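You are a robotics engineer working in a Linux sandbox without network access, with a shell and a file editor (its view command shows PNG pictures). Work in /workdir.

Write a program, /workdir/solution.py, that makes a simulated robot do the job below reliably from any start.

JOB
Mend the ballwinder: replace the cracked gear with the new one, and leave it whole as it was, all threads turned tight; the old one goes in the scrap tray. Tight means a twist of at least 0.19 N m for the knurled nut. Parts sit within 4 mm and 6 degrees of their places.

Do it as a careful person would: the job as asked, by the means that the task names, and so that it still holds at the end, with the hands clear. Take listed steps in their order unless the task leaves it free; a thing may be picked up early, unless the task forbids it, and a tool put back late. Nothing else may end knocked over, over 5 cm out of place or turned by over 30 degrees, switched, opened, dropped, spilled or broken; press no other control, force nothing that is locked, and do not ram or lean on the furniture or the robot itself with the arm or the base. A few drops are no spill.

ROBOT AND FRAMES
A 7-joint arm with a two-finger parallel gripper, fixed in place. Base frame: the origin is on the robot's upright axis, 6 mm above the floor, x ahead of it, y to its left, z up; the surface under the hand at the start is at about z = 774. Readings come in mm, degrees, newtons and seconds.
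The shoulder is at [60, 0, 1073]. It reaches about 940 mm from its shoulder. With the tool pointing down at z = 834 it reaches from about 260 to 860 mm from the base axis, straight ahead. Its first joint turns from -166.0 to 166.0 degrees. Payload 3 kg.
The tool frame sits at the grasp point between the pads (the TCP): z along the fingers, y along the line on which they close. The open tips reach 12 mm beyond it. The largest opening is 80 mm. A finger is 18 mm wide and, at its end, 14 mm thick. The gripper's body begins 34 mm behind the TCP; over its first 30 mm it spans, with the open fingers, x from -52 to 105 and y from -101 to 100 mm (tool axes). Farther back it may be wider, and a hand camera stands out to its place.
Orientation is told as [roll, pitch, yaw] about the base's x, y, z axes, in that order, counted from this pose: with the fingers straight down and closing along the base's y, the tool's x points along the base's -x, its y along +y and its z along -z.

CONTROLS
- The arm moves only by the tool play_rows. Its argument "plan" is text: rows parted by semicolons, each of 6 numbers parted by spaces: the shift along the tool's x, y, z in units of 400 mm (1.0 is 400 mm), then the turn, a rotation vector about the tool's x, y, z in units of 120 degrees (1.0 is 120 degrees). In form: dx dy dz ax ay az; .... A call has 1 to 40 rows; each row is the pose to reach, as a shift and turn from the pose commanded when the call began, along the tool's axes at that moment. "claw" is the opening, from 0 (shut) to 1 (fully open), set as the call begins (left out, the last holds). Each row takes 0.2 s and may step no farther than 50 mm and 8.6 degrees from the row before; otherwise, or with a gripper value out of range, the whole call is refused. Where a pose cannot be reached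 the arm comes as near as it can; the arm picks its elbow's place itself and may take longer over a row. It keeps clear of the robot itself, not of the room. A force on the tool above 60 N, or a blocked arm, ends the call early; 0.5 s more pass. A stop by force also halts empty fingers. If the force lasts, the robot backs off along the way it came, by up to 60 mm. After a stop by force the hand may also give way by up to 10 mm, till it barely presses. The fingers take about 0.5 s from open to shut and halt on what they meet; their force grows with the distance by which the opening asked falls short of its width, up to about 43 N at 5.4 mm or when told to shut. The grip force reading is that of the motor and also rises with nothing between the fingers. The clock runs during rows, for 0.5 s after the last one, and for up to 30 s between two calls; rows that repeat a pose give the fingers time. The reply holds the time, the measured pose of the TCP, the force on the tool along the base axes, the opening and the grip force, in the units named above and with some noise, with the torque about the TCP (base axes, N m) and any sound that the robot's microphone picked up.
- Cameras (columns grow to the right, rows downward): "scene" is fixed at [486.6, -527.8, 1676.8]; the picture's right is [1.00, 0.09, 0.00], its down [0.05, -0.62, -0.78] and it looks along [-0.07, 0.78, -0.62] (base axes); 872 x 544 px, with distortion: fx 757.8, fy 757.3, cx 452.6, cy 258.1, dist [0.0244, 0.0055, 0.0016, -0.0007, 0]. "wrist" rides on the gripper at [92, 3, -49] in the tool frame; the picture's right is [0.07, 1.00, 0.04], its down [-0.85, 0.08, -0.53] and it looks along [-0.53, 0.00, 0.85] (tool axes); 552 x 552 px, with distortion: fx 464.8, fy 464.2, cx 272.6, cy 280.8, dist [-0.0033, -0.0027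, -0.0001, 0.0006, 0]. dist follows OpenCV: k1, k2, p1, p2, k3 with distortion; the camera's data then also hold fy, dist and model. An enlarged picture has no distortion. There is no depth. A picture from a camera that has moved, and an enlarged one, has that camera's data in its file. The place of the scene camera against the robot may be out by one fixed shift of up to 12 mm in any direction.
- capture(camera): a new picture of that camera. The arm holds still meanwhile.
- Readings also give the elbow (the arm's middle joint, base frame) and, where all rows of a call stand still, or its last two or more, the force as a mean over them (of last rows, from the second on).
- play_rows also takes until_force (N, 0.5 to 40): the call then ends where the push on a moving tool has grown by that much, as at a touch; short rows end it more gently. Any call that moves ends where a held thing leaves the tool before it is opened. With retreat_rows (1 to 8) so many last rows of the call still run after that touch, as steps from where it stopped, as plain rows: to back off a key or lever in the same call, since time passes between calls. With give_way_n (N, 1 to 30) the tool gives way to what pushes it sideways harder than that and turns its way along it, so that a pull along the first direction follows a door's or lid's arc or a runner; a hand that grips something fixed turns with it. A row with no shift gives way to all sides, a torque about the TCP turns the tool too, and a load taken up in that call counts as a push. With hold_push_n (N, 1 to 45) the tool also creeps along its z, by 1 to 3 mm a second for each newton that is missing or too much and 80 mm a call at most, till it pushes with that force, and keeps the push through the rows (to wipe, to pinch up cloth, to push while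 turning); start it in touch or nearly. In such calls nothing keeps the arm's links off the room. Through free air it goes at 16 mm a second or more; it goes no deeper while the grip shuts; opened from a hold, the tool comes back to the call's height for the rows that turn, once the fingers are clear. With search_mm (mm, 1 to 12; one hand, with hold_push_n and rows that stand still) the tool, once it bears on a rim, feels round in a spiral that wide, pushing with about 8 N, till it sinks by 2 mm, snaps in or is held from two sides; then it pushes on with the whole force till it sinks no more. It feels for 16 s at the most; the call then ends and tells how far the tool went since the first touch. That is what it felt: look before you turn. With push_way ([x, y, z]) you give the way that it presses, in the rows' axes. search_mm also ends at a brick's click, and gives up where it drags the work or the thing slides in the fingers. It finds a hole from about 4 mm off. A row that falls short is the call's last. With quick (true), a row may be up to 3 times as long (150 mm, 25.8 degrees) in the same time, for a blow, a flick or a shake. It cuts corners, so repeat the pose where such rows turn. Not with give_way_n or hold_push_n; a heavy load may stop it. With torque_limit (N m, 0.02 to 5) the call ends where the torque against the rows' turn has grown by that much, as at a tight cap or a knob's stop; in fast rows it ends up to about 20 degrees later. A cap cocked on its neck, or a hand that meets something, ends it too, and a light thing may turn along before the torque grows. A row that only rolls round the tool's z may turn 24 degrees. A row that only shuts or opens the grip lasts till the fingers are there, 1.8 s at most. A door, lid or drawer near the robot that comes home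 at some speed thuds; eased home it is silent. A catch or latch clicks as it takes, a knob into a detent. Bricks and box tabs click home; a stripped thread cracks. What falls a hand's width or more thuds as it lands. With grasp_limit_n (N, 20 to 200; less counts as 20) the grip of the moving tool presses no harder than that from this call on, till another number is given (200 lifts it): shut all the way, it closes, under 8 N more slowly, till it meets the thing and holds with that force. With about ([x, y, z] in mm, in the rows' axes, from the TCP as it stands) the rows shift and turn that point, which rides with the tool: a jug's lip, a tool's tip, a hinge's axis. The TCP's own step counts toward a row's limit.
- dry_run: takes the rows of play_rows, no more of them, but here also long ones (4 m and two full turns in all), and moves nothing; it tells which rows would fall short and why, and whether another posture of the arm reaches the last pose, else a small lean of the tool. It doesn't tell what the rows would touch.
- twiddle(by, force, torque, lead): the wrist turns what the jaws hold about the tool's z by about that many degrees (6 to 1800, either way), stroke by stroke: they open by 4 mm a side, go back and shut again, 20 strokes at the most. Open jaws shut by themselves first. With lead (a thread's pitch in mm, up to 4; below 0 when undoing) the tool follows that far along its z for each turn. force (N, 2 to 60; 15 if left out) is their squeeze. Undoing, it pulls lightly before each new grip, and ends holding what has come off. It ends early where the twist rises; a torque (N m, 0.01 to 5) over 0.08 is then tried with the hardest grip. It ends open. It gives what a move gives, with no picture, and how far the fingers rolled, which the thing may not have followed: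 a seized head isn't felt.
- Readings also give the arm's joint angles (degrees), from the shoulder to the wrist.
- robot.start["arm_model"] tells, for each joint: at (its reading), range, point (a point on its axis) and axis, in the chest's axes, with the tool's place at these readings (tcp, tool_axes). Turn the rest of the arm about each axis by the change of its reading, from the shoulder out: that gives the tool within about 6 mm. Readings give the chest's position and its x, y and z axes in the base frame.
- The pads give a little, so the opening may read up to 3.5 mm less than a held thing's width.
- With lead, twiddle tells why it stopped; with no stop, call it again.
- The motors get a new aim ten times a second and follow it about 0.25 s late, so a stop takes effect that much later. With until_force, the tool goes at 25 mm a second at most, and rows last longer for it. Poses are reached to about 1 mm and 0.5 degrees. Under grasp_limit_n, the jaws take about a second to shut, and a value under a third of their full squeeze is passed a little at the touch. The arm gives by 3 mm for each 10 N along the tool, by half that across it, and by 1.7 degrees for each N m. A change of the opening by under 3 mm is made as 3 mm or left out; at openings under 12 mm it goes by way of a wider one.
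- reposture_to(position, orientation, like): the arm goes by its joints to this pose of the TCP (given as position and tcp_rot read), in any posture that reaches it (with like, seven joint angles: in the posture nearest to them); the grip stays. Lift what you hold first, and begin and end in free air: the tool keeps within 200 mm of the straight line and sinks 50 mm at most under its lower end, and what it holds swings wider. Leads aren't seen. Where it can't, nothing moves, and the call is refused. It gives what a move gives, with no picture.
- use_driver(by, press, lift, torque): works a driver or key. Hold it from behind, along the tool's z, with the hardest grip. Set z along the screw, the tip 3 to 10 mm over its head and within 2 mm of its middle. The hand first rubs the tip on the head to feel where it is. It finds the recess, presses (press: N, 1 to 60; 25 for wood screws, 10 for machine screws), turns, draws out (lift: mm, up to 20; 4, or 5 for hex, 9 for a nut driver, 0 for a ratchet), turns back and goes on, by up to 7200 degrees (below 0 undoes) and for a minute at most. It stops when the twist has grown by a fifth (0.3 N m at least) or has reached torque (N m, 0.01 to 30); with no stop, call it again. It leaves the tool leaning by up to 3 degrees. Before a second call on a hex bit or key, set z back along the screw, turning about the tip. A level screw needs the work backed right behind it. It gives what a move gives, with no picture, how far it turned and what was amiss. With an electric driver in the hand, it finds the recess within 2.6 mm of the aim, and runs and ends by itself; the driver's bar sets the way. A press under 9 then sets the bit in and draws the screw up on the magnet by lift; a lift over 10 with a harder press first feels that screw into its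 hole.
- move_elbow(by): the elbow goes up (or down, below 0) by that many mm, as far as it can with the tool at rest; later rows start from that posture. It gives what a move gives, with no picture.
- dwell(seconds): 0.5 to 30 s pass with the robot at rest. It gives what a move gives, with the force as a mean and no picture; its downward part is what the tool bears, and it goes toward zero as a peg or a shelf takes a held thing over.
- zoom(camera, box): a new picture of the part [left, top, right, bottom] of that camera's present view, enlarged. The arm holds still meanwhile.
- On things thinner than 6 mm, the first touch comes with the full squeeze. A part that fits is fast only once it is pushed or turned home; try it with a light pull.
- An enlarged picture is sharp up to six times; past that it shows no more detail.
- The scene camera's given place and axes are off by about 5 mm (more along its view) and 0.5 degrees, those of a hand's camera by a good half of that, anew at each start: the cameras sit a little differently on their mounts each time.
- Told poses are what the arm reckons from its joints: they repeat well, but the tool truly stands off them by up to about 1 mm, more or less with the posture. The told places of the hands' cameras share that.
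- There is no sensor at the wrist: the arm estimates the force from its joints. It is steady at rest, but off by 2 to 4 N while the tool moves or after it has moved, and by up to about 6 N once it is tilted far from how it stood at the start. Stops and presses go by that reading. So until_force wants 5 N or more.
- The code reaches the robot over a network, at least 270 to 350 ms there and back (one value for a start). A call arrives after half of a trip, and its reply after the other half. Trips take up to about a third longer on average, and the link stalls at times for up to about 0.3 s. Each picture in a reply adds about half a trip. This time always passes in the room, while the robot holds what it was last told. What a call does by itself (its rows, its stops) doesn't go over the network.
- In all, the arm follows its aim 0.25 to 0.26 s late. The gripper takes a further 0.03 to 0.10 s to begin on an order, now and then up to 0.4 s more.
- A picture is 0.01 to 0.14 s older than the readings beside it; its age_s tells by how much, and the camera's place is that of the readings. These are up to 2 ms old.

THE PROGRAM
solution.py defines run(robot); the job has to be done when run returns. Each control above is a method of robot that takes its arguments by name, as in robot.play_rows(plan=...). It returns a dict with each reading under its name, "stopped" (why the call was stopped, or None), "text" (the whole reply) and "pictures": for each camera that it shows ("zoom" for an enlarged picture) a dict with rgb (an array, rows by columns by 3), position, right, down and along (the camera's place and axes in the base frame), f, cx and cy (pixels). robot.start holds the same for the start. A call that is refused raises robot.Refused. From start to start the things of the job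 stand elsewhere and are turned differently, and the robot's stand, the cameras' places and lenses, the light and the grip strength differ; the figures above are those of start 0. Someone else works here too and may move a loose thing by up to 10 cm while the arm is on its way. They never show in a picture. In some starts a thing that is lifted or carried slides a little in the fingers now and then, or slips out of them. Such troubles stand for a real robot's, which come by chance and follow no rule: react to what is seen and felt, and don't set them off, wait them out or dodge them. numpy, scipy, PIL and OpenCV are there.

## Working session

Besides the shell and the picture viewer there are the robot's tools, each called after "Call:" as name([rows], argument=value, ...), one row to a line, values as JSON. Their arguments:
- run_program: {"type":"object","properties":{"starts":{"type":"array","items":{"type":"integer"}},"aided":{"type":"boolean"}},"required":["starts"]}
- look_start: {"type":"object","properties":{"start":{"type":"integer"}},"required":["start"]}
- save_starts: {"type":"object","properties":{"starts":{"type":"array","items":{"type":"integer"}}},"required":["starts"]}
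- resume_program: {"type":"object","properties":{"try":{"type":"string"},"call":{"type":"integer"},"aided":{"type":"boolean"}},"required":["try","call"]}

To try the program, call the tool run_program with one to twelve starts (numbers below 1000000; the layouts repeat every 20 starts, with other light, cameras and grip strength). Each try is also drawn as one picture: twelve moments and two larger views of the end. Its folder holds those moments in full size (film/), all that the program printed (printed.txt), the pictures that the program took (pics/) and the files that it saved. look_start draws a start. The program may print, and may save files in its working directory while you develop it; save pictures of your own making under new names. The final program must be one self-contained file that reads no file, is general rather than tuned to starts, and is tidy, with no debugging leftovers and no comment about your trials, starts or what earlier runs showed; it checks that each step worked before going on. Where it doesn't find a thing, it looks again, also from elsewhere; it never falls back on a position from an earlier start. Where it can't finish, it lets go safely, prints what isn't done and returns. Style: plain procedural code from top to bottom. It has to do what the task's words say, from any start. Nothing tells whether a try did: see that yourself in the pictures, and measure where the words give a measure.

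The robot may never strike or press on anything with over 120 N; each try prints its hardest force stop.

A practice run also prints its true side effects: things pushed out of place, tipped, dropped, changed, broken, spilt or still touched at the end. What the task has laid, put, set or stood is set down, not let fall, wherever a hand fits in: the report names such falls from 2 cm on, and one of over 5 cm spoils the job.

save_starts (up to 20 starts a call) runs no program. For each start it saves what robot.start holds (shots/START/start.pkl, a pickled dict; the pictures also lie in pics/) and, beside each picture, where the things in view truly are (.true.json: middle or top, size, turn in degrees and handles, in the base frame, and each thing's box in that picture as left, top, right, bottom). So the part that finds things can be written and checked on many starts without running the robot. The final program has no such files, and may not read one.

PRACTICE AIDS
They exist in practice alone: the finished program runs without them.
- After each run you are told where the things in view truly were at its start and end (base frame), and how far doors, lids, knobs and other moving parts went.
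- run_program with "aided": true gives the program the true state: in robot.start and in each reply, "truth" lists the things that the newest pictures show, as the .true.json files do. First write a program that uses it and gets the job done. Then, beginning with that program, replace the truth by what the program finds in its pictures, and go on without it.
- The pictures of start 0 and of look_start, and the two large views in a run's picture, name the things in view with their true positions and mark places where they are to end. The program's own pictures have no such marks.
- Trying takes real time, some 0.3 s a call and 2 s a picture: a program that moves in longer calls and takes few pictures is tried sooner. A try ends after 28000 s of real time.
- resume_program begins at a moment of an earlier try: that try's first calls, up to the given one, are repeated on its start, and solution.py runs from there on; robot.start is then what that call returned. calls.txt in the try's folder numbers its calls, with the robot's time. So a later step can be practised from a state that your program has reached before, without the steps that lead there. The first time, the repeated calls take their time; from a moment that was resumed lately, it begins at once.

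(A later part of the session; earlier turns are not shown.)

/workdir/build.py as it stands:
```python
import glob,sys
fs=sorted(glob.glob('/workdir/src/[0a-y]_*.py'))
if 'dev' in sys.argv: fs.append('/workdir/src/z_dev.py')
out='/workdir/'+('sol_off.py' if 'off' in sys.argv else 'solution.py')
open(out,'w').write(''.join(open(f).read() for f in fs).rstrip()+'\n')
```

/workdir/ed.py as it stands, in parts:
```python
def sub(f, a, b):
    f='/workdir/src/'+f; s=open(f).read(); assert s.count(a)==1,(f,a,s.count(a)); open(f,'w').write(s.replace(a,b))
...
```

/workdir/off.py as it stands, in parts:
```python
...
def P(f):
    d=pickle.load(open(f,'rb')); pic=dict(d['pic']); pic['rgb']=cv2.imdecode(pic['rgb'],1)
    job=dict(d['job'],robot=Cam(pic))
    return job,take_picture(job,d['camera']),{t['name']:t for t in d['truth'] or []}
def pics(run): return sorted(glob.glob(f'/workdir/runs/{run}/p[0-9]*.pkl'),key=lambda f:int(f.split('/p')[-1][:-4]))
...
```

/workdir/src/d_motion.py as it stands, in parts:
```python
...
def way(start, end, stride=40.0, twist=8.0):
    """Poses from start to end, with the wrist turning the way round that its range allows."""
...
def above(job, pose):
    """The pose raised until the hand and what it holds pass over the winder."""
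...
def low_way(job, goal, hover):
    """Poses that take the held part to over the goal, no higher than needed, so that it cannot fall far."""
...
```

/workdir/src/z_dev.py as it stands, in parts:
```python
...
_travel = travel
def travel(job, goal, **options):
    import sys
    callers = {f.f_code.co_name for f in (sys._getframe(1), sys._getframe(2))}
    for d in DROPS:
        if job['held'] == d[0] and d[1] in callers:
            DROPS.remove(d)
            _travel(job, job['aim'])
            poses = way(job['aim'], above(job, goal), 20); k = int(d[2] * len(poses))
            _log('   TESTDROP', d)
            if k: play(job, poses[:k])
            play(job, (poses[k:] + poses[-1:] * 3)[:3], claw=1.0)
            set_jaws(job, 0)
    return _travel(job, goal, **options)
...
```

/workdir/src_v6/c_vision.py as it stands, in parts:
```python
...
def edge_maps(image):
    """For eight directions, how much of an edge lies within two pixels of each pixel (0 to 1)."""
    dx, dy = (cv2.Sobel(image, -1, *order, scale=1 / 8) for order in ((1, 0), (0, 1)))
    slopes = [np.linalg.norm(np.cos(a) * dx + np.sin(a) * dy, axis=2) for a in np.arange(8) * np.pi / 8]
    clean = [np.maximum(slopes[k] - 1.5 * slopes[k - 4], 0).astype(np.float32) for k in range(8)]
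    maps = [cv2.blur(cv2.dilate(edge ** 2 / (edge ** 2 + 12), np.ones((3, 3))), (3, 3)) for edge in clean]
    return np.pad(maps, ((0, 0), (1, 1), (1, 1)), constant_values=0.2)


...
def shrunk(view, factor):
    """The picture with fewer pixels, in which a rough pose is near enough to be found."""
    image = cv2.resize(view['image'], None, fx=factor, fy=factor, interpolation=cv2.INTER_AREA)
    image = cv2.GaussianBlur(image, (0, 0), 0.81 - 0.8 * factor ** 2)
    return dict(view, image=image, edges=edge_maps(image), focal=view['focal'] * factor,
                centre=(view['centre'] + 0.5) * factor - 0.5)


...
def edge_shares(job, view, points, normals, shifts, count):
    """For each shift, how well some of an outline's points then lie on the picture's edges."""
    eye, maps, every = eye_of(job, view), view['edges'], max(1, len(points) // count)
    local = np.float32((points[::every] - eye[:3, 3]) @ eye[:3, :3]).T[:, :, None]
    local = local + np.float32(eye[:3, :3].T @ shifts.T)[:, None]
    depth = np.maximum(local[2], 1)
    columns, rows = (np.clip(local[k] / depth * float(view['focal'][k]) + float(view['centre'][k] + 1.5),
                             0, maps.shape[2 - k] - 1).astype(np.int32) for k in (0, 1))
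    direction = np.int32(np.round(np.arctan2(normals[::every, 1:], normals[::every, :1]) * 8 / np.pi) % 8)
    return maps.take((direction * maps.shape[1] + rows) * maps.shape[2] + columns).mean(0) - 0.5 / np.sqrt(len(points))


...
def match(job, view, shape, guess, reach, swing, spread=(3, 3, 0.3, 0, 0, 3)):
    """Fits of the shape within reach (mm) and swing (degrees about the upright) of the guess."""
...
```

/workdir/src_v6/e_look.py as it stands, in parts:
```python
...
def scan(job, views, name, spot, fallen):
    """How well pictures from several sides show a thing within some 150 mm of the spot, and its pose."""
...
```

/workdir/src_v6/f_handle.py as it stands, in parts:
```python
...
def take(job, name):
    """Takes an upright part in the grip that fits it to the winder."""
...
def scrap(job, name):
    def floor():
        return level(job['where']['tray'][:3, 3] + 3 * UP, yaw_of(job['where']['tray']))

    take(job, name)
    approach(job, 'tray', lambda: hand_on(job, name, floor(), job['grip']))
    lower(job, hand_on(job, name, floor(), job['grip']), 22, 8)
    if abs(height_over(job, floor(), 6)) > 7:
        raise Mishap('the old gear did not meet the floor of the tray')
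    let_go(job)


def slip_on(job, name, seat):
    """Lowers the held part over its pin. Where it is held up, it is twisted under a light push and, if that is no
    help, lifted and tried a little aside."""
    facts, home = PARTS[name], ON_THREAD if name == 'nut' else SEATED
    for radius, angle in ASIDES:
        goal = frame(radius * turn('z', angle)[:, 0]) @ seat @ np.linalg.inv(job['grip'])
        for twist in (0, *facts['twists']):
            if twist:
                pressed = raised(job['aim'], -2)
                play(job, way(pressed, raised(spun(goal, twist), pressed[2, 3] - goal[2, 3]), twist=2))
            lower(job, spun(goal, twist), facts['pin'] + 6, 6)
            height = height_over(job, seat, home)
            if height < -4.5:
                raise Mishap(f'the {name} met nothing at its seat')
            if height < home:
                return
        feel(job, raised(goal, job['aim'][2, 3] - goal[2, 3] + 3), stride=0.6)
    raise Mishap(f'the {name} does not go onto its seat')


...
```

```bash
cd /workdir && python3 - <<'E'
from ed import *
sub('f_handle.py',"facts['pin'] + 6, 6)","facts['pin'] + 6, 10)")
sub('f_handle.py',"if height < -4.5:","if height < -6:")
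sub('f_handle.py',"job['grip']), 22, 8)","job['grip']), 22, 12)")
sub('z_dev.py',"""            _travel(job, job['aim'])
            poses = way(job['aim'], above(job, goal), 20); k = int(d[2] * len(poses))""","""            c = low_way(job, goal, options.get('hover', True))
            poses = [p for a, b in zip(c, c[1:]) for p in way(a, b, 20)]; k = int(d[2] * len(poses))""")
E
python3 build.py dev
```

```text
(no output)
```

Call:
run_program(starts=[23,26,28,30,32,34,35,37,38,39], aided=true)

```text
start 23: the program did not end by itself; ended at 61 s after 29 calls; force stops 0; side effects: none; picture: runs/047_start23/film.png
truly, at the start (base frame, mm): ballwinder base middle [215.0, 607.0, 834.0], turned -15.0 degrees; large gear middle [158.0, 622.0, 835.0], turned -15.0 degrees; new gear middle [440.0, 521.0, 804.0], turned 150.0 degrees; gear cover middle [204.0, 610.0, 839.0], turned -15.0 degrees; winding spool middle [250.0, 597.0, 874.0], turned -15.0 degrees; crank middle [137.0, 628.0, 869.0], turned 165.0 degrees; knurled nut middle [159.0, 622.0, 870.0], turned -15.0 degrees; scrap top [17.0, 624.0, 798.0], turned 3.0 degrees; purple project board middle [258.0, 580.0, 782.0], turned 3.0 degrees; spare bobbin middle [617.0, 571.0, 776.0], turned -13.0 degrees; scrap tray middle [17.0, 624.0, 803.0], turned 3.0 degrees
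truly, at the end (base frame, mm): ballwinder base middle [215.0, 607.0, 834.0], turned -15.0 degrees; large gear middle [158.0, 622.0, 835.0], turned -15.0 degrees; new gear middle [440.0, 521.0, 804.0], turned 150.0 degrees; gear cover middle [204.0, 610.0, 839.0], turned -15.0 degrees; winding spool middle [250.0, 597.0, 874.0], turned -15.0 degrees; crank middle [137.0, 628.0, 869.0], turned 165.0 degrees; knurled nut middle [159.0, 622.0, 870.0], turned -15.0 degrees; scrap top [17.0, 624.0, 798.0], turned 3.0 degrees; thread spool middle [597.0, 670.0, 795.0], turned 2.0 degrees; spare bobbin middle [617.0, 571.0, 776.0], turned -13.0 degrees; tape measure middle [459.0, 792.0, 804.0], turned -87.0 degrees; spare bobbin middle [677.0, 638.0, 776.0], turned -53.0 degrees; thread spool middle [698.0, 688.0, 795.0], turned -41.0 degrees; starch bottle trigger middle [394.0, 892.0, 951.0], turned to -0.0 degrees (shut 0.0, open 20.0); bobbin winder start key middle [684.0, 806.0, 813.0], slid to -0.0 (shut 0.0, open 2.0); purple project board middle [258.0, 580.0, 782.0], turned 3.0 degrees
truly, parts that move: starch bottle trigger turns from 0 (shut) to 20 (open) degrees: -0 at the start, -0 to -0 on the way, -0 at the end; iron heat dial turns from 0 (shut) to 270 (open) degrees: 0 at the start, 0 to 0 on the way, 0 at the end; bobbin winder start key slides from 0 (shut) to 2 (open) mm: -0 at the start, -0 to -0 on the way, -0 at the end

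start 26: the simulator could not run this start; take another

start 28: the simulator could not run this start; take another

start 30: the program ran to its end; ended at 946 s after 362 calls; force stops 0; side effects: none; picture: runs/047_start30/film.png
truly, at the start (base frame, mm): ballwinder base middle [580.0, 473.0, 853.0], turned -23.0 degrees; new gear middle [671.0, 281.0, 823.0], turned -86.0 degrees; gear cover middle [569.0, 478.0, 859.0], turned -23.0 degrees; winding spool middle [614.0, 458.0, 896.0], turned -23.0 degrees; crank middle [502.0, 507.0, 891.0], turned 157.0 degrees; knurled nut middle [523.0, 497.0, 892.0], turned -23.0 degrees; scrap top [477.0, 629.0, 816.0], turned -1.0 degrees
truly, at the end (base frame, mm): ballwinder base middle [581.0, 476.0, 853.0], turned -23.0 degrees; large gear middle [525.0, 501.0, 855.0], turned -25.0 degrees; gear cover middle [570.0, 482.0, 859.0], turned -23.0 degrees; winding spool middle [615.0, 462.0, 896.0], turned -14.0 degrees; crank middle [504.0, 510.0, 891.0], turned 155.0 degrees; knurled nut middle [524.0, 501.0, 892.0], turned 129.0 degrees; cracked gear middle [480.0, 633.0, 827.0], turned -2.0 degrees; scrap top [481.0, 635.0, 816.0], turned -2.0 degrees; purple project board middle [611.0, 450.0, 800.0], turned -42.0 degrees; scrap tray middle [481.0, 635.0, 822.0], turned -2.0 degrees; ballwinder leaflet middle [739.0, 749.0, 921.0], turned -44.0 degrees; iron heat dial middle [434.0, 853.0, 868.0], turned to 0.0 degrees (shut 0.0, open 270.0); iron middle [424.0, 842.0, 864.0], turned 46.0 degrees
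truly, parts that move: iron heat dial turns from 0 (shut) to 270 (open) degrees: 0 at the start, 0 to 0 on the way, 0 at the end; starch bottle trigger turns from 0 (shut) to 20 (open) degrees: -0 at the start, -0 to -0 on the way, -0 at the end; bobbin winder start key slides from 0 (shut) to 2 (open) mm: -0 at the start, -0 to -0 on the way, -0 at the end; presser foot lever turns from 0 (shut) to 50 (open) degrees: 48 at the start, 48 to 48 on the way, 48 at the end
scale 1.031 true 1.033 err [-0.1 -0.  -0. ] yaw -0.4 mount [ 4.8  0.8 -1.  -0.  -0.3  0.2] board [ 0. -1.] 0.4 [588. 226.] [586.0, 220.0, 23.0]
The ballwinder is mended and the cracked gear is in the scrap tray.

start 32: the simulator could not run this start; take another

start 34: the simulator could not run this start; take another

start 35: the program ran to its end; ended at 984 s after 380 calls; force stops 0; side effects: none; picture: runs/047_start35/film.png
truly, at the start (base frame, mm): ballwinder base middle [266.0, 619.0, 848.0], turned -4.0 degrees; large gear middle [203.0, 623.0, 850.0], turned -4.0 degrees; new gear middle [459.0, 507.0, 817.0], turned 55.0 degrees; gear cover middle [253.0, 620.0, 854.0], turned -4.0 degrees; winding spool middle [303.0, 617.0, 891.0], turned -4.0 degrees; crank middle [180.0, 625.0, 887.0], turned 176.0 degrees; knurled nut middle [203.0, 623.0, 887.0], turned -4.0 degrees; scrap top [73.0, 624.0, 810.0], turned 66.0 degrees; purple project board middle [301.0, 577.0, 794.0], turned 0.0 degrees; scrap tray middle [73.0, 624.0, 817.0], turned 66.0 degrees; starch bottle trigger middle [434.0, 869.0, 962.0], turned to -0.0 degrees (shut 0.0, open 20.0)
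truly, at the end (base frame, mm): ballwinder base middle [265.0, 619.0, 848.0], turned -3.0 degrees; large gear middle [203.0, 623.0, 850.0], turned -3.0 degrees; gear cover middle [253.0, 619.0, 854.0], turned -4.0 degrees; winding spool middle [303.0, 616.0, 891.0], turned 8.0 degrees; crank middle [180.0, 624.0, 887.0], turned 177.0 degrees; knurled nut middle [203.0, 623.0, 887.0], turned 88.0 degrees; cracked gear middle [73.0, 626.0, 821.0], turned -5.0 degrees; scrap top [74.0, 625.0, 810.0], turned 66.0 degrees; scrap tray middle [74.0, 625.0, 817.0], turned 66.0 degrees; purple project board middle [301.0, 578.0, 794.0], turned 0.0 degrees; ballwinder leaflet middle [162.0, 873.0, 914.0], turned -1.0 degrees; starch bottle trigger middle [434.0, 869.0, 962.0], turned to -0.0 degrees (shut 0.0, open 20.0); iron heat dial middle [-130.0, 737.0, 861.0], turned to 0.0 degrees (shut 0.0, open 270.0); tape measure middle [486.0, 776.0, 816.0], turned -37.0 degrees; starch bottle middle [454.0, 892.0, 894.0], turned 49.0 degrees; iron middle [-130.0, 722.0, 857.0], turned 89.0 degrees
truly, parts that move: starch bottle trigger turns from 0 (shut) to 20 (open) degrees: -0 at the start, -0 to -0 on the way, -0 at the end; iron heat dial turns from 0 (shut) to 270 (open) degrees: 0 at the start, 0 to 0 on the way, 0 at the end
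scale 1.040 true 1.044 err [ 0.4 -0.2  0.5] yaw 0.2 mount [-1.8 -2.6 -3.3  0.2 -0.   0. ] board [-1.  0.] 0.0 [585. 220.] [586.0, 220.0, 24.0]
The ballwinder is mended and the cracked gear is in the scrap tray.

start 37: the simulator could not run this start; take another

start 38: the program ran to its end; ended at 953 s after 361 calls; force stops 0; side effects: none; picture: runs/047_start38/film.png
truly, at the start (base frame, mm): ballwinder base middle [572.0, -105.0, 838.0], turned -79.0 degrees; large gear middle [561.0, -45.0, 839.0], turned -79.0 degrees; new gear middle [510.0, -293.0, 807.0], turned 141.0 degrees; gear cover middle [570.0, -93.0, 843.0], turned -79.0 degrees; winding spool middle [580.0, -141.0, 879.0], turned -79.0 degrees; crank middle [556.0, -23.0, 875.0], turned 101.0 degrees; knurled nut middle [561.0, -45.0, 875.0], turned -79.0 degrees; scrap top [627.0, 117.0, 800.0], turned 171.0 degrees; purple project board middle [576.0, -124.0, 784.0], turned -89.0 degrees; scrap tray middle [627.0, 117.0, 806.0], turned 171.0 degrees
truly, at the end (base frame, mm): ballwinder base middle [575.0, -107.0, 838.0], turned -78.0 degrees; large gear middle [562.0, -48.0, 839.0], turned -80.0 degrees; gear cover middle [573.0, -95.0, 843.0], turned -79.0 degrees; winding spool middle [582.0, -143.0, 879.0], turned -94.0 degrees; crank middle [558.0, -26.0, 875.0], turned 100.0 degrees; knurled nut middle [562.0, -47.0, 875.0], turned -49.0 degrees; cracked gear middle [632.0, 116.0, 811.0], turned -81.0 degrees; scrap top [632.0, 116.0, 800.0], turned 171.0 degrees; purple project board middle [579.0, -125.0, 784.0], turned -89.0 degrees; scrap tray middle [632.0, 116.0, 806.0], turned 171.0 degrees; ballwinder leaflet middle [868.0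, 17.0, 904.0], turned -89.0 degrees; starch bottle trigger middle [932.0, -243.0, 952.0], turned to -0.0 degrees (shut 0.0, open 20.0); tape measure middle [771.0, -326.0, 805.0], turned -178.0 degrees; iron heat dial middle [721.0, 303.0, 851.0], turned to 0.0 degrees (shut 0.0, open 270.0)
truly, parts that move: starch bottle trigger turns from 0 (shut) to 20 (open) degrees: -0 at the start, -0 to -0 on the way, -0 at the end; iron heat dial turns from 0 (shut) to 270 (open) degrees: 0 at the start, 0 to 0 on the way, 0 at the end; bobbin winder start key slides from 0 (shut) to 2 (open) mm: -0 at the start, -0 to -0 on the way, -0 at the end
scale 1.015 true 1.017 err [ 1.  -0.7 -1. ] yaw 0.4 mount [-1.3  3.2 -3.7 -0.1  0.3  0.1] board [ 0. -1.] -0.1 [598. 223.] [596.0, 219.0, 25.0]
The ballwinder is mended and the cracked gear is in the scrap tray.

start 39: the simulator could not run this start; take another
```

```bash
cd /workdir; df -h . /tmp | cat; free -m; nproc; du -sh runs; cat /sys/fs/cgroup/memory.max /sys/fs/cgroup/memory.peak /sys/fs/cgroup/memory.events 2>/dev/null; ls -d runs/047*; cat runs/047_start23/printed.txt | tail; tail -4 runs/047_start23/calls.txt; tail -3 runs/047_start23/log.txt | cut -c1-200; ps aux --sort=-rss | head -5 | cut -c1-200
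```

```text
Filesystem      Size  Used Avail Use% Mounted on
/dev/vda        252G  5.5G   76G   7% /
/dev/vda        252G  5.5G   76G   7% /
               total        used        free      shared  buff/cache   available
Mem:            3984         265        3806          13          74        3719
Swap:              0           0           0
2
4.0G	runs
runs/047_start23
runs/047_start26
runs/047_start28
runs/047_start30
runs/047_start32
runs/047_start34
runs/047_start35
runs/047_start37
runs/047_start38
runs/047_start39
26 57.4 s play_rows
27 57.8 s capture
28 60.9 s play_rows
29 61.2 s capture
28 rows 10 {'claw': 1.0} t 60.9 [504.7, 614.1, 1014.8] [0.1, -0.2, -149.0] F [0.5, -0.9, 0.3] Tz 0.03 w 80.0 []
29 picture wrist
   scan new gear (False, 0.65, ('tilt', 0, 0, 'err', array([-0.2,  1.1,  0.9])))
USER       PID %CPU %MEM    VSZ   RSS TTY      STAT START   TIME COMMAND
root         1  0.2  0.3  65676 13720 ?        S<Ll Jan04   2:40 /process_api --firecracker-init --addr 0.0.0.0:2024 --max-ws-buffer-size 32768 --block-local-connections --log-vsock-port 5002 --contro
agent    29542  0.0  0.1   7112  4204 ?        R    03:16   0:00 ps aux --sort=-rss
agent    29544  0.0  0.0   7696  3356 ?        S    03:16   0:00 cut -c1-200
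```

```bash
cd /workdir && for s in 23 26 28 32 34 37 39 30; do echo "== $s: $(ls runs/047_start$s | wc -l) files; $(stat -c %y runs/047_start$s | cut -c12-19)"; tail -2 runs/047_start$s/printed.txt 2>/dev/null | cut -c1-200; tail -1 runs/047_start$s/log.txt 2>/dev/null | cut -c1-120; done; dmesg 2>/dev/null | tail -5; cat > mem.py <<'E'
from off import *
import resource
fs=pics('047_start23')[-4:]
V=[P(f) for f in fs]; job=V[-1][0]; views=[v for _,v,_ in V]
print(resource.getrusage(0).ru_maxrss/1e3)
spot=job['where']['new gear'][:3,3]
for fallen in (False,True):
    t=time.time(); q,p=scan(job,views,'new gear',spot,fallen); print(fallen,q,time.time()-t,resource.getrusage(0).ru_maxrss/1e3)
E
python3 mem.py
```

```text
== 23: 21 files; 02:13:03
   scan new gear (False, 0.65, ('tilt', 0, 0, 'err', array([-0.2,  1.1,  0.9])))
== 26: 18 files; 02:06:23
   scan new gear (False, 0.72, ('tilt', 0, 0, 'err', array([ 0.1, -0.7, -0. ])))
== 28: 18 files; 02:05:28
   scan new gear (False, 0.63, ('tilt', 0, 0, 'err', array([ 0.6, -0.4,  0.9])))
== 32: 18 files; 02:06:23
   scan new gear (False, 0.67, ('tilt', 0, 0, 'err', array([ 1.4, -0.5,  0.6])))
== 34: 18 files; 02:06:23
   scan new gear (False, 0.7, ('tilt', 0, 0, 'err', array([ 0.8, -0.1, -0.8])))
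== 37: 18 files; 02:05:27
   scan new gear (False, 0.68, ('tilt', 0, 0, 'err', array([-0.4, -0.3,  0.8])))
== 39: 18 files; 02:06:14
   scan new gear (False, 0.7, ('tilt', 0, 0, 'err', array([ 0.4,  0. , -0.3])))
== 30: 62 files; 02:39:59
scale 1.031 true 1.033 err [-0.1 -0.  -0. ] yaw -0.4 mount [ 4.8  0.8 -1.  -0.  -0.3  0.2] board [ 0. -1.] 0.4 [588. 226.] [586.0, 220.0, 23.0]
The ballwinder is mended and the cracked gear is in the scrap tray.
362 rows 2 {} t 945.5 [523.9, 500.5, 1076.9] [-0.1, 0.0, 2.5] F [-0.6, -0.1, -0.9] Tz 0.04 w 80.0 []
215.4
False 0.6479527354240417 2.785583972930908 373.568
True 0.6506208777427673 30.81906819343567 384.32
```

```bash
cd /workdir && grep -h "scan" runs/0[234]*/log.txt | python3 -c "
import sys,re,collections
d=collections.defaultdict(list)
for l in sys.stdin:
    m=re.match(r\"\s*scan (.*) \((\w+), ([-\d.]+), \('tilt', (\d+), (\d+)\",l)
    if m and m[2]=='False': d[(m[1].split()[-1],'up' if int(m[5])<6 else 'flip' if int(m[5])>150 else 'side')].append(float(m[3]))
for k,v in sorted(d.items()): print(k,len(v),min(v),sorted(v)[len(v)//2],max(v))
"
python3 - <<'E'
from ed import *
sub('c_vision.py',"of each pixel (0 to 1).","of each pixel (0 to 250).")
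sub('c_vision.py',"""    maps = [cv2.blur(cv2.dilate(edge ** 2 / (edge ** 2 + 12), np.ones((3, 3))), (3, 3)) for edge in clean]
    return np.pad(maps, ((0, 0), (1, 1), (1, 1)), constant_values=0.2)""","""    maps = [cv2.dilate(np.uint8(250 * edge ** 2 / (edge ** 2 + 12)), np.ones((3, 3))) for edge in clean]
    return np.pad([cv2.blur(edge, (3, 3)) for edge in maps], ((0, 0), (1, 1), (1, 1)), constant_values=50)""")
sub('c_vision.py',"""    slopes = [np.linalg.norm(np.cos(a) * dx + np.sin(a) * dy, axis=2) for a in np.arange(8) * np.pi / 8]
    clean = [np.maximum(slopes[k] - 1.5 * slopes[k - 4], 0).astype(np.float32) for k in range(8)]""","""    slopes = [np.linalg.norm(np.cos(a) * dx + np.sin(a) * dy, axis=2) for a in np.float32(np.arange(8) * np.pi / 8)]
    clean = [np.maximum(slopes[k] - 1.5 * slopes[k - 4], 0) for k in range(8)]""")
sub('c_vision.py',"""    return maps.take((direction * maps.shape[1] + rows) * maps.shape[2] + columns).mean(0) - 0.5 / np.sqrt(len(points))""","""    found = maps.take((direction * maps.shape[1] + rows) * maps.shape[2] + columns)
    return found.mean(0, dtype=np.float32) / 250 - 0.5 / np.sqrt(len(points))""")
sub('c_vision.py','''to be found."""
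    image = cv2.resize''','''to be found."""
    if factor > 0.95:
        return view
    image = cv2.resize''')
E
python3 mem.py; python3 -c "
import resource,numpy,cv2,scipy.optimize,scipy.spatial.transform,scipy.ndimage;print(resource.getrusage(0).ru_maxrss/1e3)"; rm -f runs/0[012]*/p[0-9]*.pkl.bak
```

```text
('cover', 'up') 11 0.77 0.87 0.94
('crank', 'side') 10 0.21 0.26 0.33
('crank', 'up') 9 0.64 0.77 0.79
('gear', 'flip') 3 0.1 0.1 0.15
('gear', 'side') 5 0.03 0.17 0.22
('gear', 'up') 65 0.05 0.68 0.74
('nut', 'flip') 1 0.68 0.68 0.68
('nut', 'side') 30 0.1 0.25 0.34
('nut', 'up') 9 0.26 0.72 0.83
('spool', 'side') 83 0.1 0.19 0.25
('spool', 'up') 7 0.18 0.8 0.81
('tray', 'up') 50 0.65 0.83 0.92
162.944
False 0.6479527354240417 1.692012071609497 164.9
True 0.6506208777427673 25.990190029144287 165.412
92.648
```

```bash
cd /workdir && ls && wc -l src/*.py && cat src/g_run.py && cat build.py
```

```text
all.txt
build.py
dt.sh
ed.py
exp.py
gm.py
lg.py
lib0.py
meas.py
mem.py
mont.py
off.py
ox.py
pics
pin_dbg.txt
pk.py
rd.sh
rl.py
runs
sh.py
shots
sol_off.py
solution.py
src
src_v1
src_v2
src_v3
src_v4
src_v5
src_v6
st.py
start0
t1.py
t2.py
t3.py
t4.py
t5.py
t6.py
t7.py
t8.py
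t9.py
top.py
tr.py
tw.py
tw.sh
v
  157 src/a_geom.py
  134 src/b_parts.py
  224 src/c_vision.py
  284 src/d_motion.py
  307 src/e_look.py
  247 src/f_handle.py
   83 src/g_run.py
  110 src/z_dev.py
 1546 total


# ---------------------------------------------------------------- the job

def is_parked(job, name):
    on_table = name not in job['fitted'] and job['where'][name][2, 3] < job['board'][2, 3] - BOARD_HEIGHT / 2
    return on_table and is_handy(job, name)


def is_scrapped(job, name):
    if name in job['fitted'] or distance(job['where'][name], job['where']['tray']) > 40:
        return False
    approach(job, 'tray', lambda: hand(job['where']['tray'][:3, 3], hand_yaw(job['aim'])))
    return distance(job['where'][name], job['where']['tray']) < 20


def is_seated(job, name):
    return job['fitted'].get(name) == 0 and (name != 'nut' or job['tight'])


ATTEMPTS = 12
STEPS = ([(park, is_parked, name) for name in ('spool', 'nut', 'crank', 'cover')] + [(scrap, is_scrapped, 'old gear')]
         + [(mount, is_seated, name) for name in ('new gear', 'cover', 'spool', 'crank')]
         + [(fasten, is_seated, 'nut')])


def carry_out(job, action, is_done, name):
    """Repeats a step until it is seen to be done. Tells whether it is. A part that has fallen over, or that is still
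    in the fingers after a mishap, is first stood on the table."""
    in_the_work = False
    for _ in range(ATTEMPTS):
        try:
            if in_the_work:
                if not job['held']:
                    set_jaws(job, max(opening(job, name), job['reading']['gripper_width'] + 6))
                back_off(job)
            if job['astray'] and not job['held']:
                locate(job, name)
            if not job['held'] and is_done(job, name):
                return True
            (action if not job['held'] and is_handy(job, name) else park)(job, name)
            in_the_work = False
        except Mishap as mishap:
            print(f'Trouble: {mishap}.')
            job['failed'].append(job['aim'])
            in_the_work = True
    return False


def withdraw(job):
    """Sets down whatever is still held, and takes the hand clear."""
    if job['held']:
        carry_out(job, park, is_parked, job['held'])
    try:
        if job['held']:
            feel(job, raised(job['aim'], -300))
            job['held'] = None
        set_jaws(job, job['reading']['gripper_width'] + 10)
        back_off(job)
        travel(job, raised(job['aim'], 80))
    except Mishap as mishap:
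        print(f'Trouble: {mishap}.')


def run(robot):
    job = {'robot': robot, 'reading': robot.start, 'aim': tool_pose(robot.start),
           'mount': np.eye(4),  # how the wrist camera sits off its told pose
           'scale': 1.0,
           'where': {},  # the poses of the winder, the tray and the loose parts
           'fitted': dict.fromkeys(('old gear', 'cover', 'spool', 'crank', 'nut'), 0.0),  # heights over their seats
           'astray': None,  # the part that was last handled, until it is seen at rest
           'failed': [],  # the hand's poses at mishaps
           'held': None, 'tight': False}
    steps = list(STEPS)
    clear_mast(job)
    if any(survey(job) for _ in range(3)):
        while steps and carry_out(job, *steps[0]):
            steps.pop(0)
    withdraw(job)
    if steps:
        print('Not done:', ', '.join(f'{action.__name__} the {name}' for action, _, name in steps) + '.')
    else:
        print('The ballwinder is mended and the cracked gear is in the scrap tray.')
import glob,sys
fs=sorted(glob.glob('/workdir/src/[0a-y]_*.py'))
if 'dev' in sys.argv: fs.append('/workdir/src/z_dev.py')
out='/workdir/'+('sol_off.py' if 'off' in sys.argv else 'solution.py')
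open(out,'w').write(''.join(open(f).read() for f in fs).rstrip()+'\n')
```

```bash
cd /workdir && cat src/f_handle.py
```

```text
# ---------------------------------------------------------------- the nut

MOST_TURNS = 12
SNUG, TIGHT = 0.12, 0.19  # N m


def rolls(pose, degrees, twist=23.9):
    count = int(np.ceil(abs(degrees) / twist))
    return [pose] + [spun(pose, degrees * (step + 1) / count) for step in range(count)]


def unscrew(job):
    """Turns the gripped nut off in strokes, pulling lightly, and ends holding it."""
    start, stroke = job['aim'], 165
    play(job, [raised(start, -3)] + rolls(raised(start, -3), 40, 8))
    loosened = 40
    for _ in range(MOST_TURNS * 360 // stroke):
        start = raised(start, stroke / 360 * THREAD_LEAD)
        end = spun(start, stroke)
        play(job, [job['aim']] * 3 + rolls(raised(spun(start, loosened), 1), stroke - loosened)
             + [raised(end, 2)] * 2, claw=0.0)
        if job['reading']['gripper_width'] < 0.7 * PARTS['nut']['width']:
            raise Mishap('the fingers lost the nut')
        if load(job) < 3 and comes_free(job, 6, force=5, stride=0.8):
            return
        play(job, way(job['aim'], end) + [end] + rolls(end, -stroke), claw=opening(job, 'nut') / 80)
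        trim(job)
        loosened = 0
    raise Mishap('the nut does not come off')


def nut_swing(job):
    """The hand's first yaw for a stroke on the nut and the stroke's length, keeping it clear of the spool."""
    seat = seat_of(job, 'nut')
    first = yaw_of(seat) + 48
    return first, float(np.clip(wrist_turn(hand(seat[:3, 3], first)) + 155, 35, 94))


def start_nut(job):
    """Gives the nut its first stroke and tries it with a light pull."""
    first, swing = nut_swing(job)
    rest, stroke = job['aim'], wrap(first - swing - hand_yaw(job['aim']))
    play(job, rolls(raised(rest, -1.7), stroke, 12) + [spun(rest, stroke)] * 2, torque_limit=0.25)
    if comes_free(job, 6, force=5, stride=0.6):
        raise Mishap('the nut has not caught the thread')


def screw_on(job):
    """Runs the nut down with a light grip, then tightens it in small steps with a hard one. The torque reading
    drifts as the arm moves, so the twist is taken as what it drops by when the fingers let go. The nut counts as
    tight when several such twists together exceed what is asked by more than their error."""
    first, swing = nut_swing(job)
    start = hand((on_pin(job, 'nut') @ np.linalg.inv(usual_grip(job, 'nut')))[:3, 3], first)
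    travel(job, start, claw=opening(job, 'nut') / 80)
    if lower(job, start, 10, 0) > 3:
        raise Mishap('the fingers were held up over the nut')
    twists, surplus, turned, used = [0.0], 0.0, 0.0, 0.0
    while turned < MOST_TURNS * 360 and sum(twist > SNUG for twist in twists[-16:]) < 12:
        snug = max(twists[-3:]) > SNUG
        back = used if not snug else min(used, 45) if used > swing - 5 else 0
        used -= back
        rest = spun(raised(start, -turned / 360 * THREAD_LEAD), -used)
        play(job, rolls(spun(rest, -back), back))
        push, stroke, squeeze, limit = (2.5, 5, 200, 0.8) if snug else (1.7, swing, 20, 0.25)
        stopped = play(job, [rest] * 4 + rolls(raised(rest, -push), -stroke, 12),
                       claw=0.0, grasp_limit_n=squeeze, torque_limit=limit)
        loaded = job['reading']
        set_jaws(job, opening(job, 'nut'))
        if loaded['gripper_width'] < 0.7 * PARTS['nut']['width']:
            raise Mishap('the fingers lost the nut')
        twists.append(limit if stopped else loaded['ft_torque'][2] - job['reading']['ft_torque'][2])
        surplus = max(0.0, surplus + min(twists[-1] - TIGHT, 0.15))
        if surplus > 0.24:
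            return
        stroke = wrap(hand_yaw(rest) - hand_yaw(job['aim']))
        turned, used = turned + stroke, used + stroke
    raise Mishap('the nut does not come tight')


# ---------------------------------------------------------------- taking and placing

ASIDES = [(0, 0)] + [(1.4, angle) for angle in range(0, 360, 60)] + [(2.5, angle) for angle in range(30, 360, 60)]


def grasp(job, name, goal, width):
    job['astray'] = name
    if lower(job, goal, 10, 0) > 3:
        raise Mishap(f'the fingers were held up over the {name}')
    if abs(set_jaws(job, 0) - width) > 3:
        raise Mishap(f'the fingers did not close on the {name}')


def lift(job, name, grip):
    job['held'], job['grip'] = name, grip
    job['fitted'].pop(name, None)
    rise = 15 if stands(job, job['where'][name]) else PARTS[name]['pin'] * job['scale'] + 5
    if not comes_free(job, rise, force=8, stride=3):
        job['held'] = None
        raise Mishap(f'the {name} is stuck')


def take(job, name):
    """Takes an upright part in the grip that fits it to the winder."""
    fitted, grip = name in job['fitted'], usual_grip(job, name)

    def hand_pose():
        pose = hand_on(job, name, on_pin(job, name) if fitted else job['where'][name], grip)
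        return spun(pose, -90 - wrist_turn(pose)) if fitted and name == 'nut' else pose

    view = approach(job, 'winder' if fitted else name, hand_pose, claw=1.0)
    goal = hand_pose()
    if fitted and name == 'crank':
        pose = pose_on_pin(job, view, name)[2]
        job['crank turn'] = wrap(yaw_of(pose) - yaw_of(job['where']['winder']))
        goal = spun(goal, job['crank turn'])
        grip = np.linalg.inv(goal) @ pose
    job['where'][name] = goal @ grip
    set_jaws(job, opening(job, name))
    grasp(job, name, goal, PARTS[name]['width'] * job['scale'])
    if fitted and name == 'nut':
        unscrew(job)
    lift(job, name, grip)


def pick_up(job, name):
    """Takes a part that has fallen over or is hard to get at."""
    _, goal, width = best_in_reach(job, pinches(job, name))
    travel(job, goal, claw=(width + 10) / 80)
    grasp(job, name, goal, width)
    lift(job, name, np.linalg.inv(goal) @ job['where'][name])


def let_go(job):
    """Opens a little and then, lest the part cling to a pad, as far as there is room."""
    name, job['held'] = job['held'], None
    job['where'][name] = tool_pose(job['reading']) @ job['grip']
    bodies, gap = obstacles(job, name), set_jaws(job, job['reading']['gripper_width'] + 12)
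    while gap < 80 and clearances(bodies, hand_points(raised(job['aim'], 4), gap + 16)).min() > 3:
        gap += 10
    set_jaws(job, gap)
    back_off(job)
    locate(job, name)


def height_over(job, goal, doubt):
    """How far the held part is over the goal. If by more than the doubt, it may only have slid in the fingers."""
    if doubt < (job['aim'] @ job['grip'] - goal)[2, 3] < doubt + 8:
        look(job)
    return (job['aim'] @ job['grip'] - goal)[2, 3]


def set_downs(job, name):
    """Ways to set the held part down as nearly upright as the grip allows, each as its cost and the hand's pose. A part
    that will fall over again needs room for the hand to come at it from the other side."""
    bodies, attitude, choices = obstacles(job, name), righted(job, name, job['grip']), []
    for price, place in free_places(job, name):
        if any(cost < price for cost, _ in choices):
            break
        for angle in {'cover': [0], 'crank': range(30, 240, 15)}.get(name, range(0, 360, 15)):
            tool = spun(place, angle) @ attitude @ np.linalg.inv(job['grip'])
            again = nudged(tool, np.r_[5 * UP, 85 * unit(np.cross(UP, tool[:3, 2]))])
            cost = awkwardness(job, bodies, raised(tool, 1), job['reading']['gripper_width'] + 12)
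            if cost < BLOCKED:
                cost += min(400, awkwardness(job, bodies[1:], again, 60)) if tilt_of(attitude) > 40 else 0
                choices.append((price + cost, tool))
    return choices


def park(job, name):
    if not job['held']:
        (take if is_handy(job, name) else pick_up)(job, name)
    _, goal = best_in_reach(job, set_downs(job, name))
    place = goal @ job['grip']
    travel(job, goal, hover=False)
    look(job)
    lower(job, place @ np.linalg.inv(job['grip']), 10, 12)
    if abs(height_over(job, place, 6)) > 8:
        raise Mishap(f'the {name} did not meet the table where it should')
    let_go(job)


def scrap(job, name):
    def floor():
        return level(job['where']['tray'][:3, 3] + 3 * UP, yaw_of(job['where']['tray']))

    take(job, name)
    approach(job, 'tray', lambda: hand_on(job, name, floor(), job['grip']))
    lower(job, hand_on(job, name, floor(), job['grip']), 22, 12)
    if abs(height_over(job, floor(), 6)) > 7:
        raise Mishap('the old gear did not meet the floor of the tray')
    let_go(job)


def slip_on(job, name, seat):
    """Lowers the held part over its pin. Where it is held up, it is twisted under a light push and, if that is no
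    help, lifted and tried a little aside."""
    facts, home = PARTS[name], ON_THREAD if name == 'nut' else SEATED
    for radius, angle in ASIDES:
        goal = frame(radius * turn('z', angle)[:, 0]) @ seat @ np.linalg.inv(job['grip'])
        for twist in (0, *facts['twists']):
            if twist:
                pressed = raised(job['aim'], -2)
                play(job, way(pressed, raised(spun(goal, twist), pressed[2, 3] - goal[2, 3]), twist=2))
            lower(job, spun(goal, twist), facts['pin'] + 6, 10)
            height = height_over(job, seat, home)
            if height < -6:
                raise Mishap(f'the {name} met nothing at its seat')
            if height < home:
                return
        feel(job, raised(goal, job['aim'][2, 3] - goal[2, 3] + 3), stride=0.6)
    raise Mishap(f'the {name} does not go onto its seat')


def mount(job, name):
    def hand_pose(yaw=0.0):
        pose = hand_on(job, name, spun(seat_of(job, name), yaw), job['grip'])
        return spun(pose, nut_swing(job)[0] - hand_yaw(pose)) if name == 'nut' else pose

    take(job, name)
    view = approach(job, 'winder', hand_pose)
    yaw = job['crank turn'] if name == 'crank' else 0.0
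    if name == 'new gear':
        view = behind(job, view, CASE, job['where']['winder'])
        wave = sum(tooth_wave(job, view, on_winder(job, (x, 0, 15.1)), radius, teeth)
                   for x, radius, teeth in ((CRANK_X, 33, 28), (SPOOL_X, 13.7, 12)))
        yaw = -np.degrees(np.angle(wave)) / 20
    goal = hand_pose(yaw)
    slip_on(job, name, goal @ job['grip'])
    if name == 'nut':
        start_nut(job)
    elif name in ('crank', 'cover'):
        play(job, way(job['aim'], spun(job['aim'], wrap(hand_yaw(goal) - yaw - hand_yaw(job['aim']))), twist=4))
    let_go(job)


def fasten(job, name):
    if job['tight'] or job['fitted'].get(name, np.inf) > ON_THREAD:
        job['tight'] = False
        mount(job, name)
    if job['fitted'].get(name, np.inf) > ON_THREAD:
        raise Mishap('the nut is not on its thread')
    job['astray'] = name
    screw_on(job)
    job['tight'] = True
    back_off(job)
```

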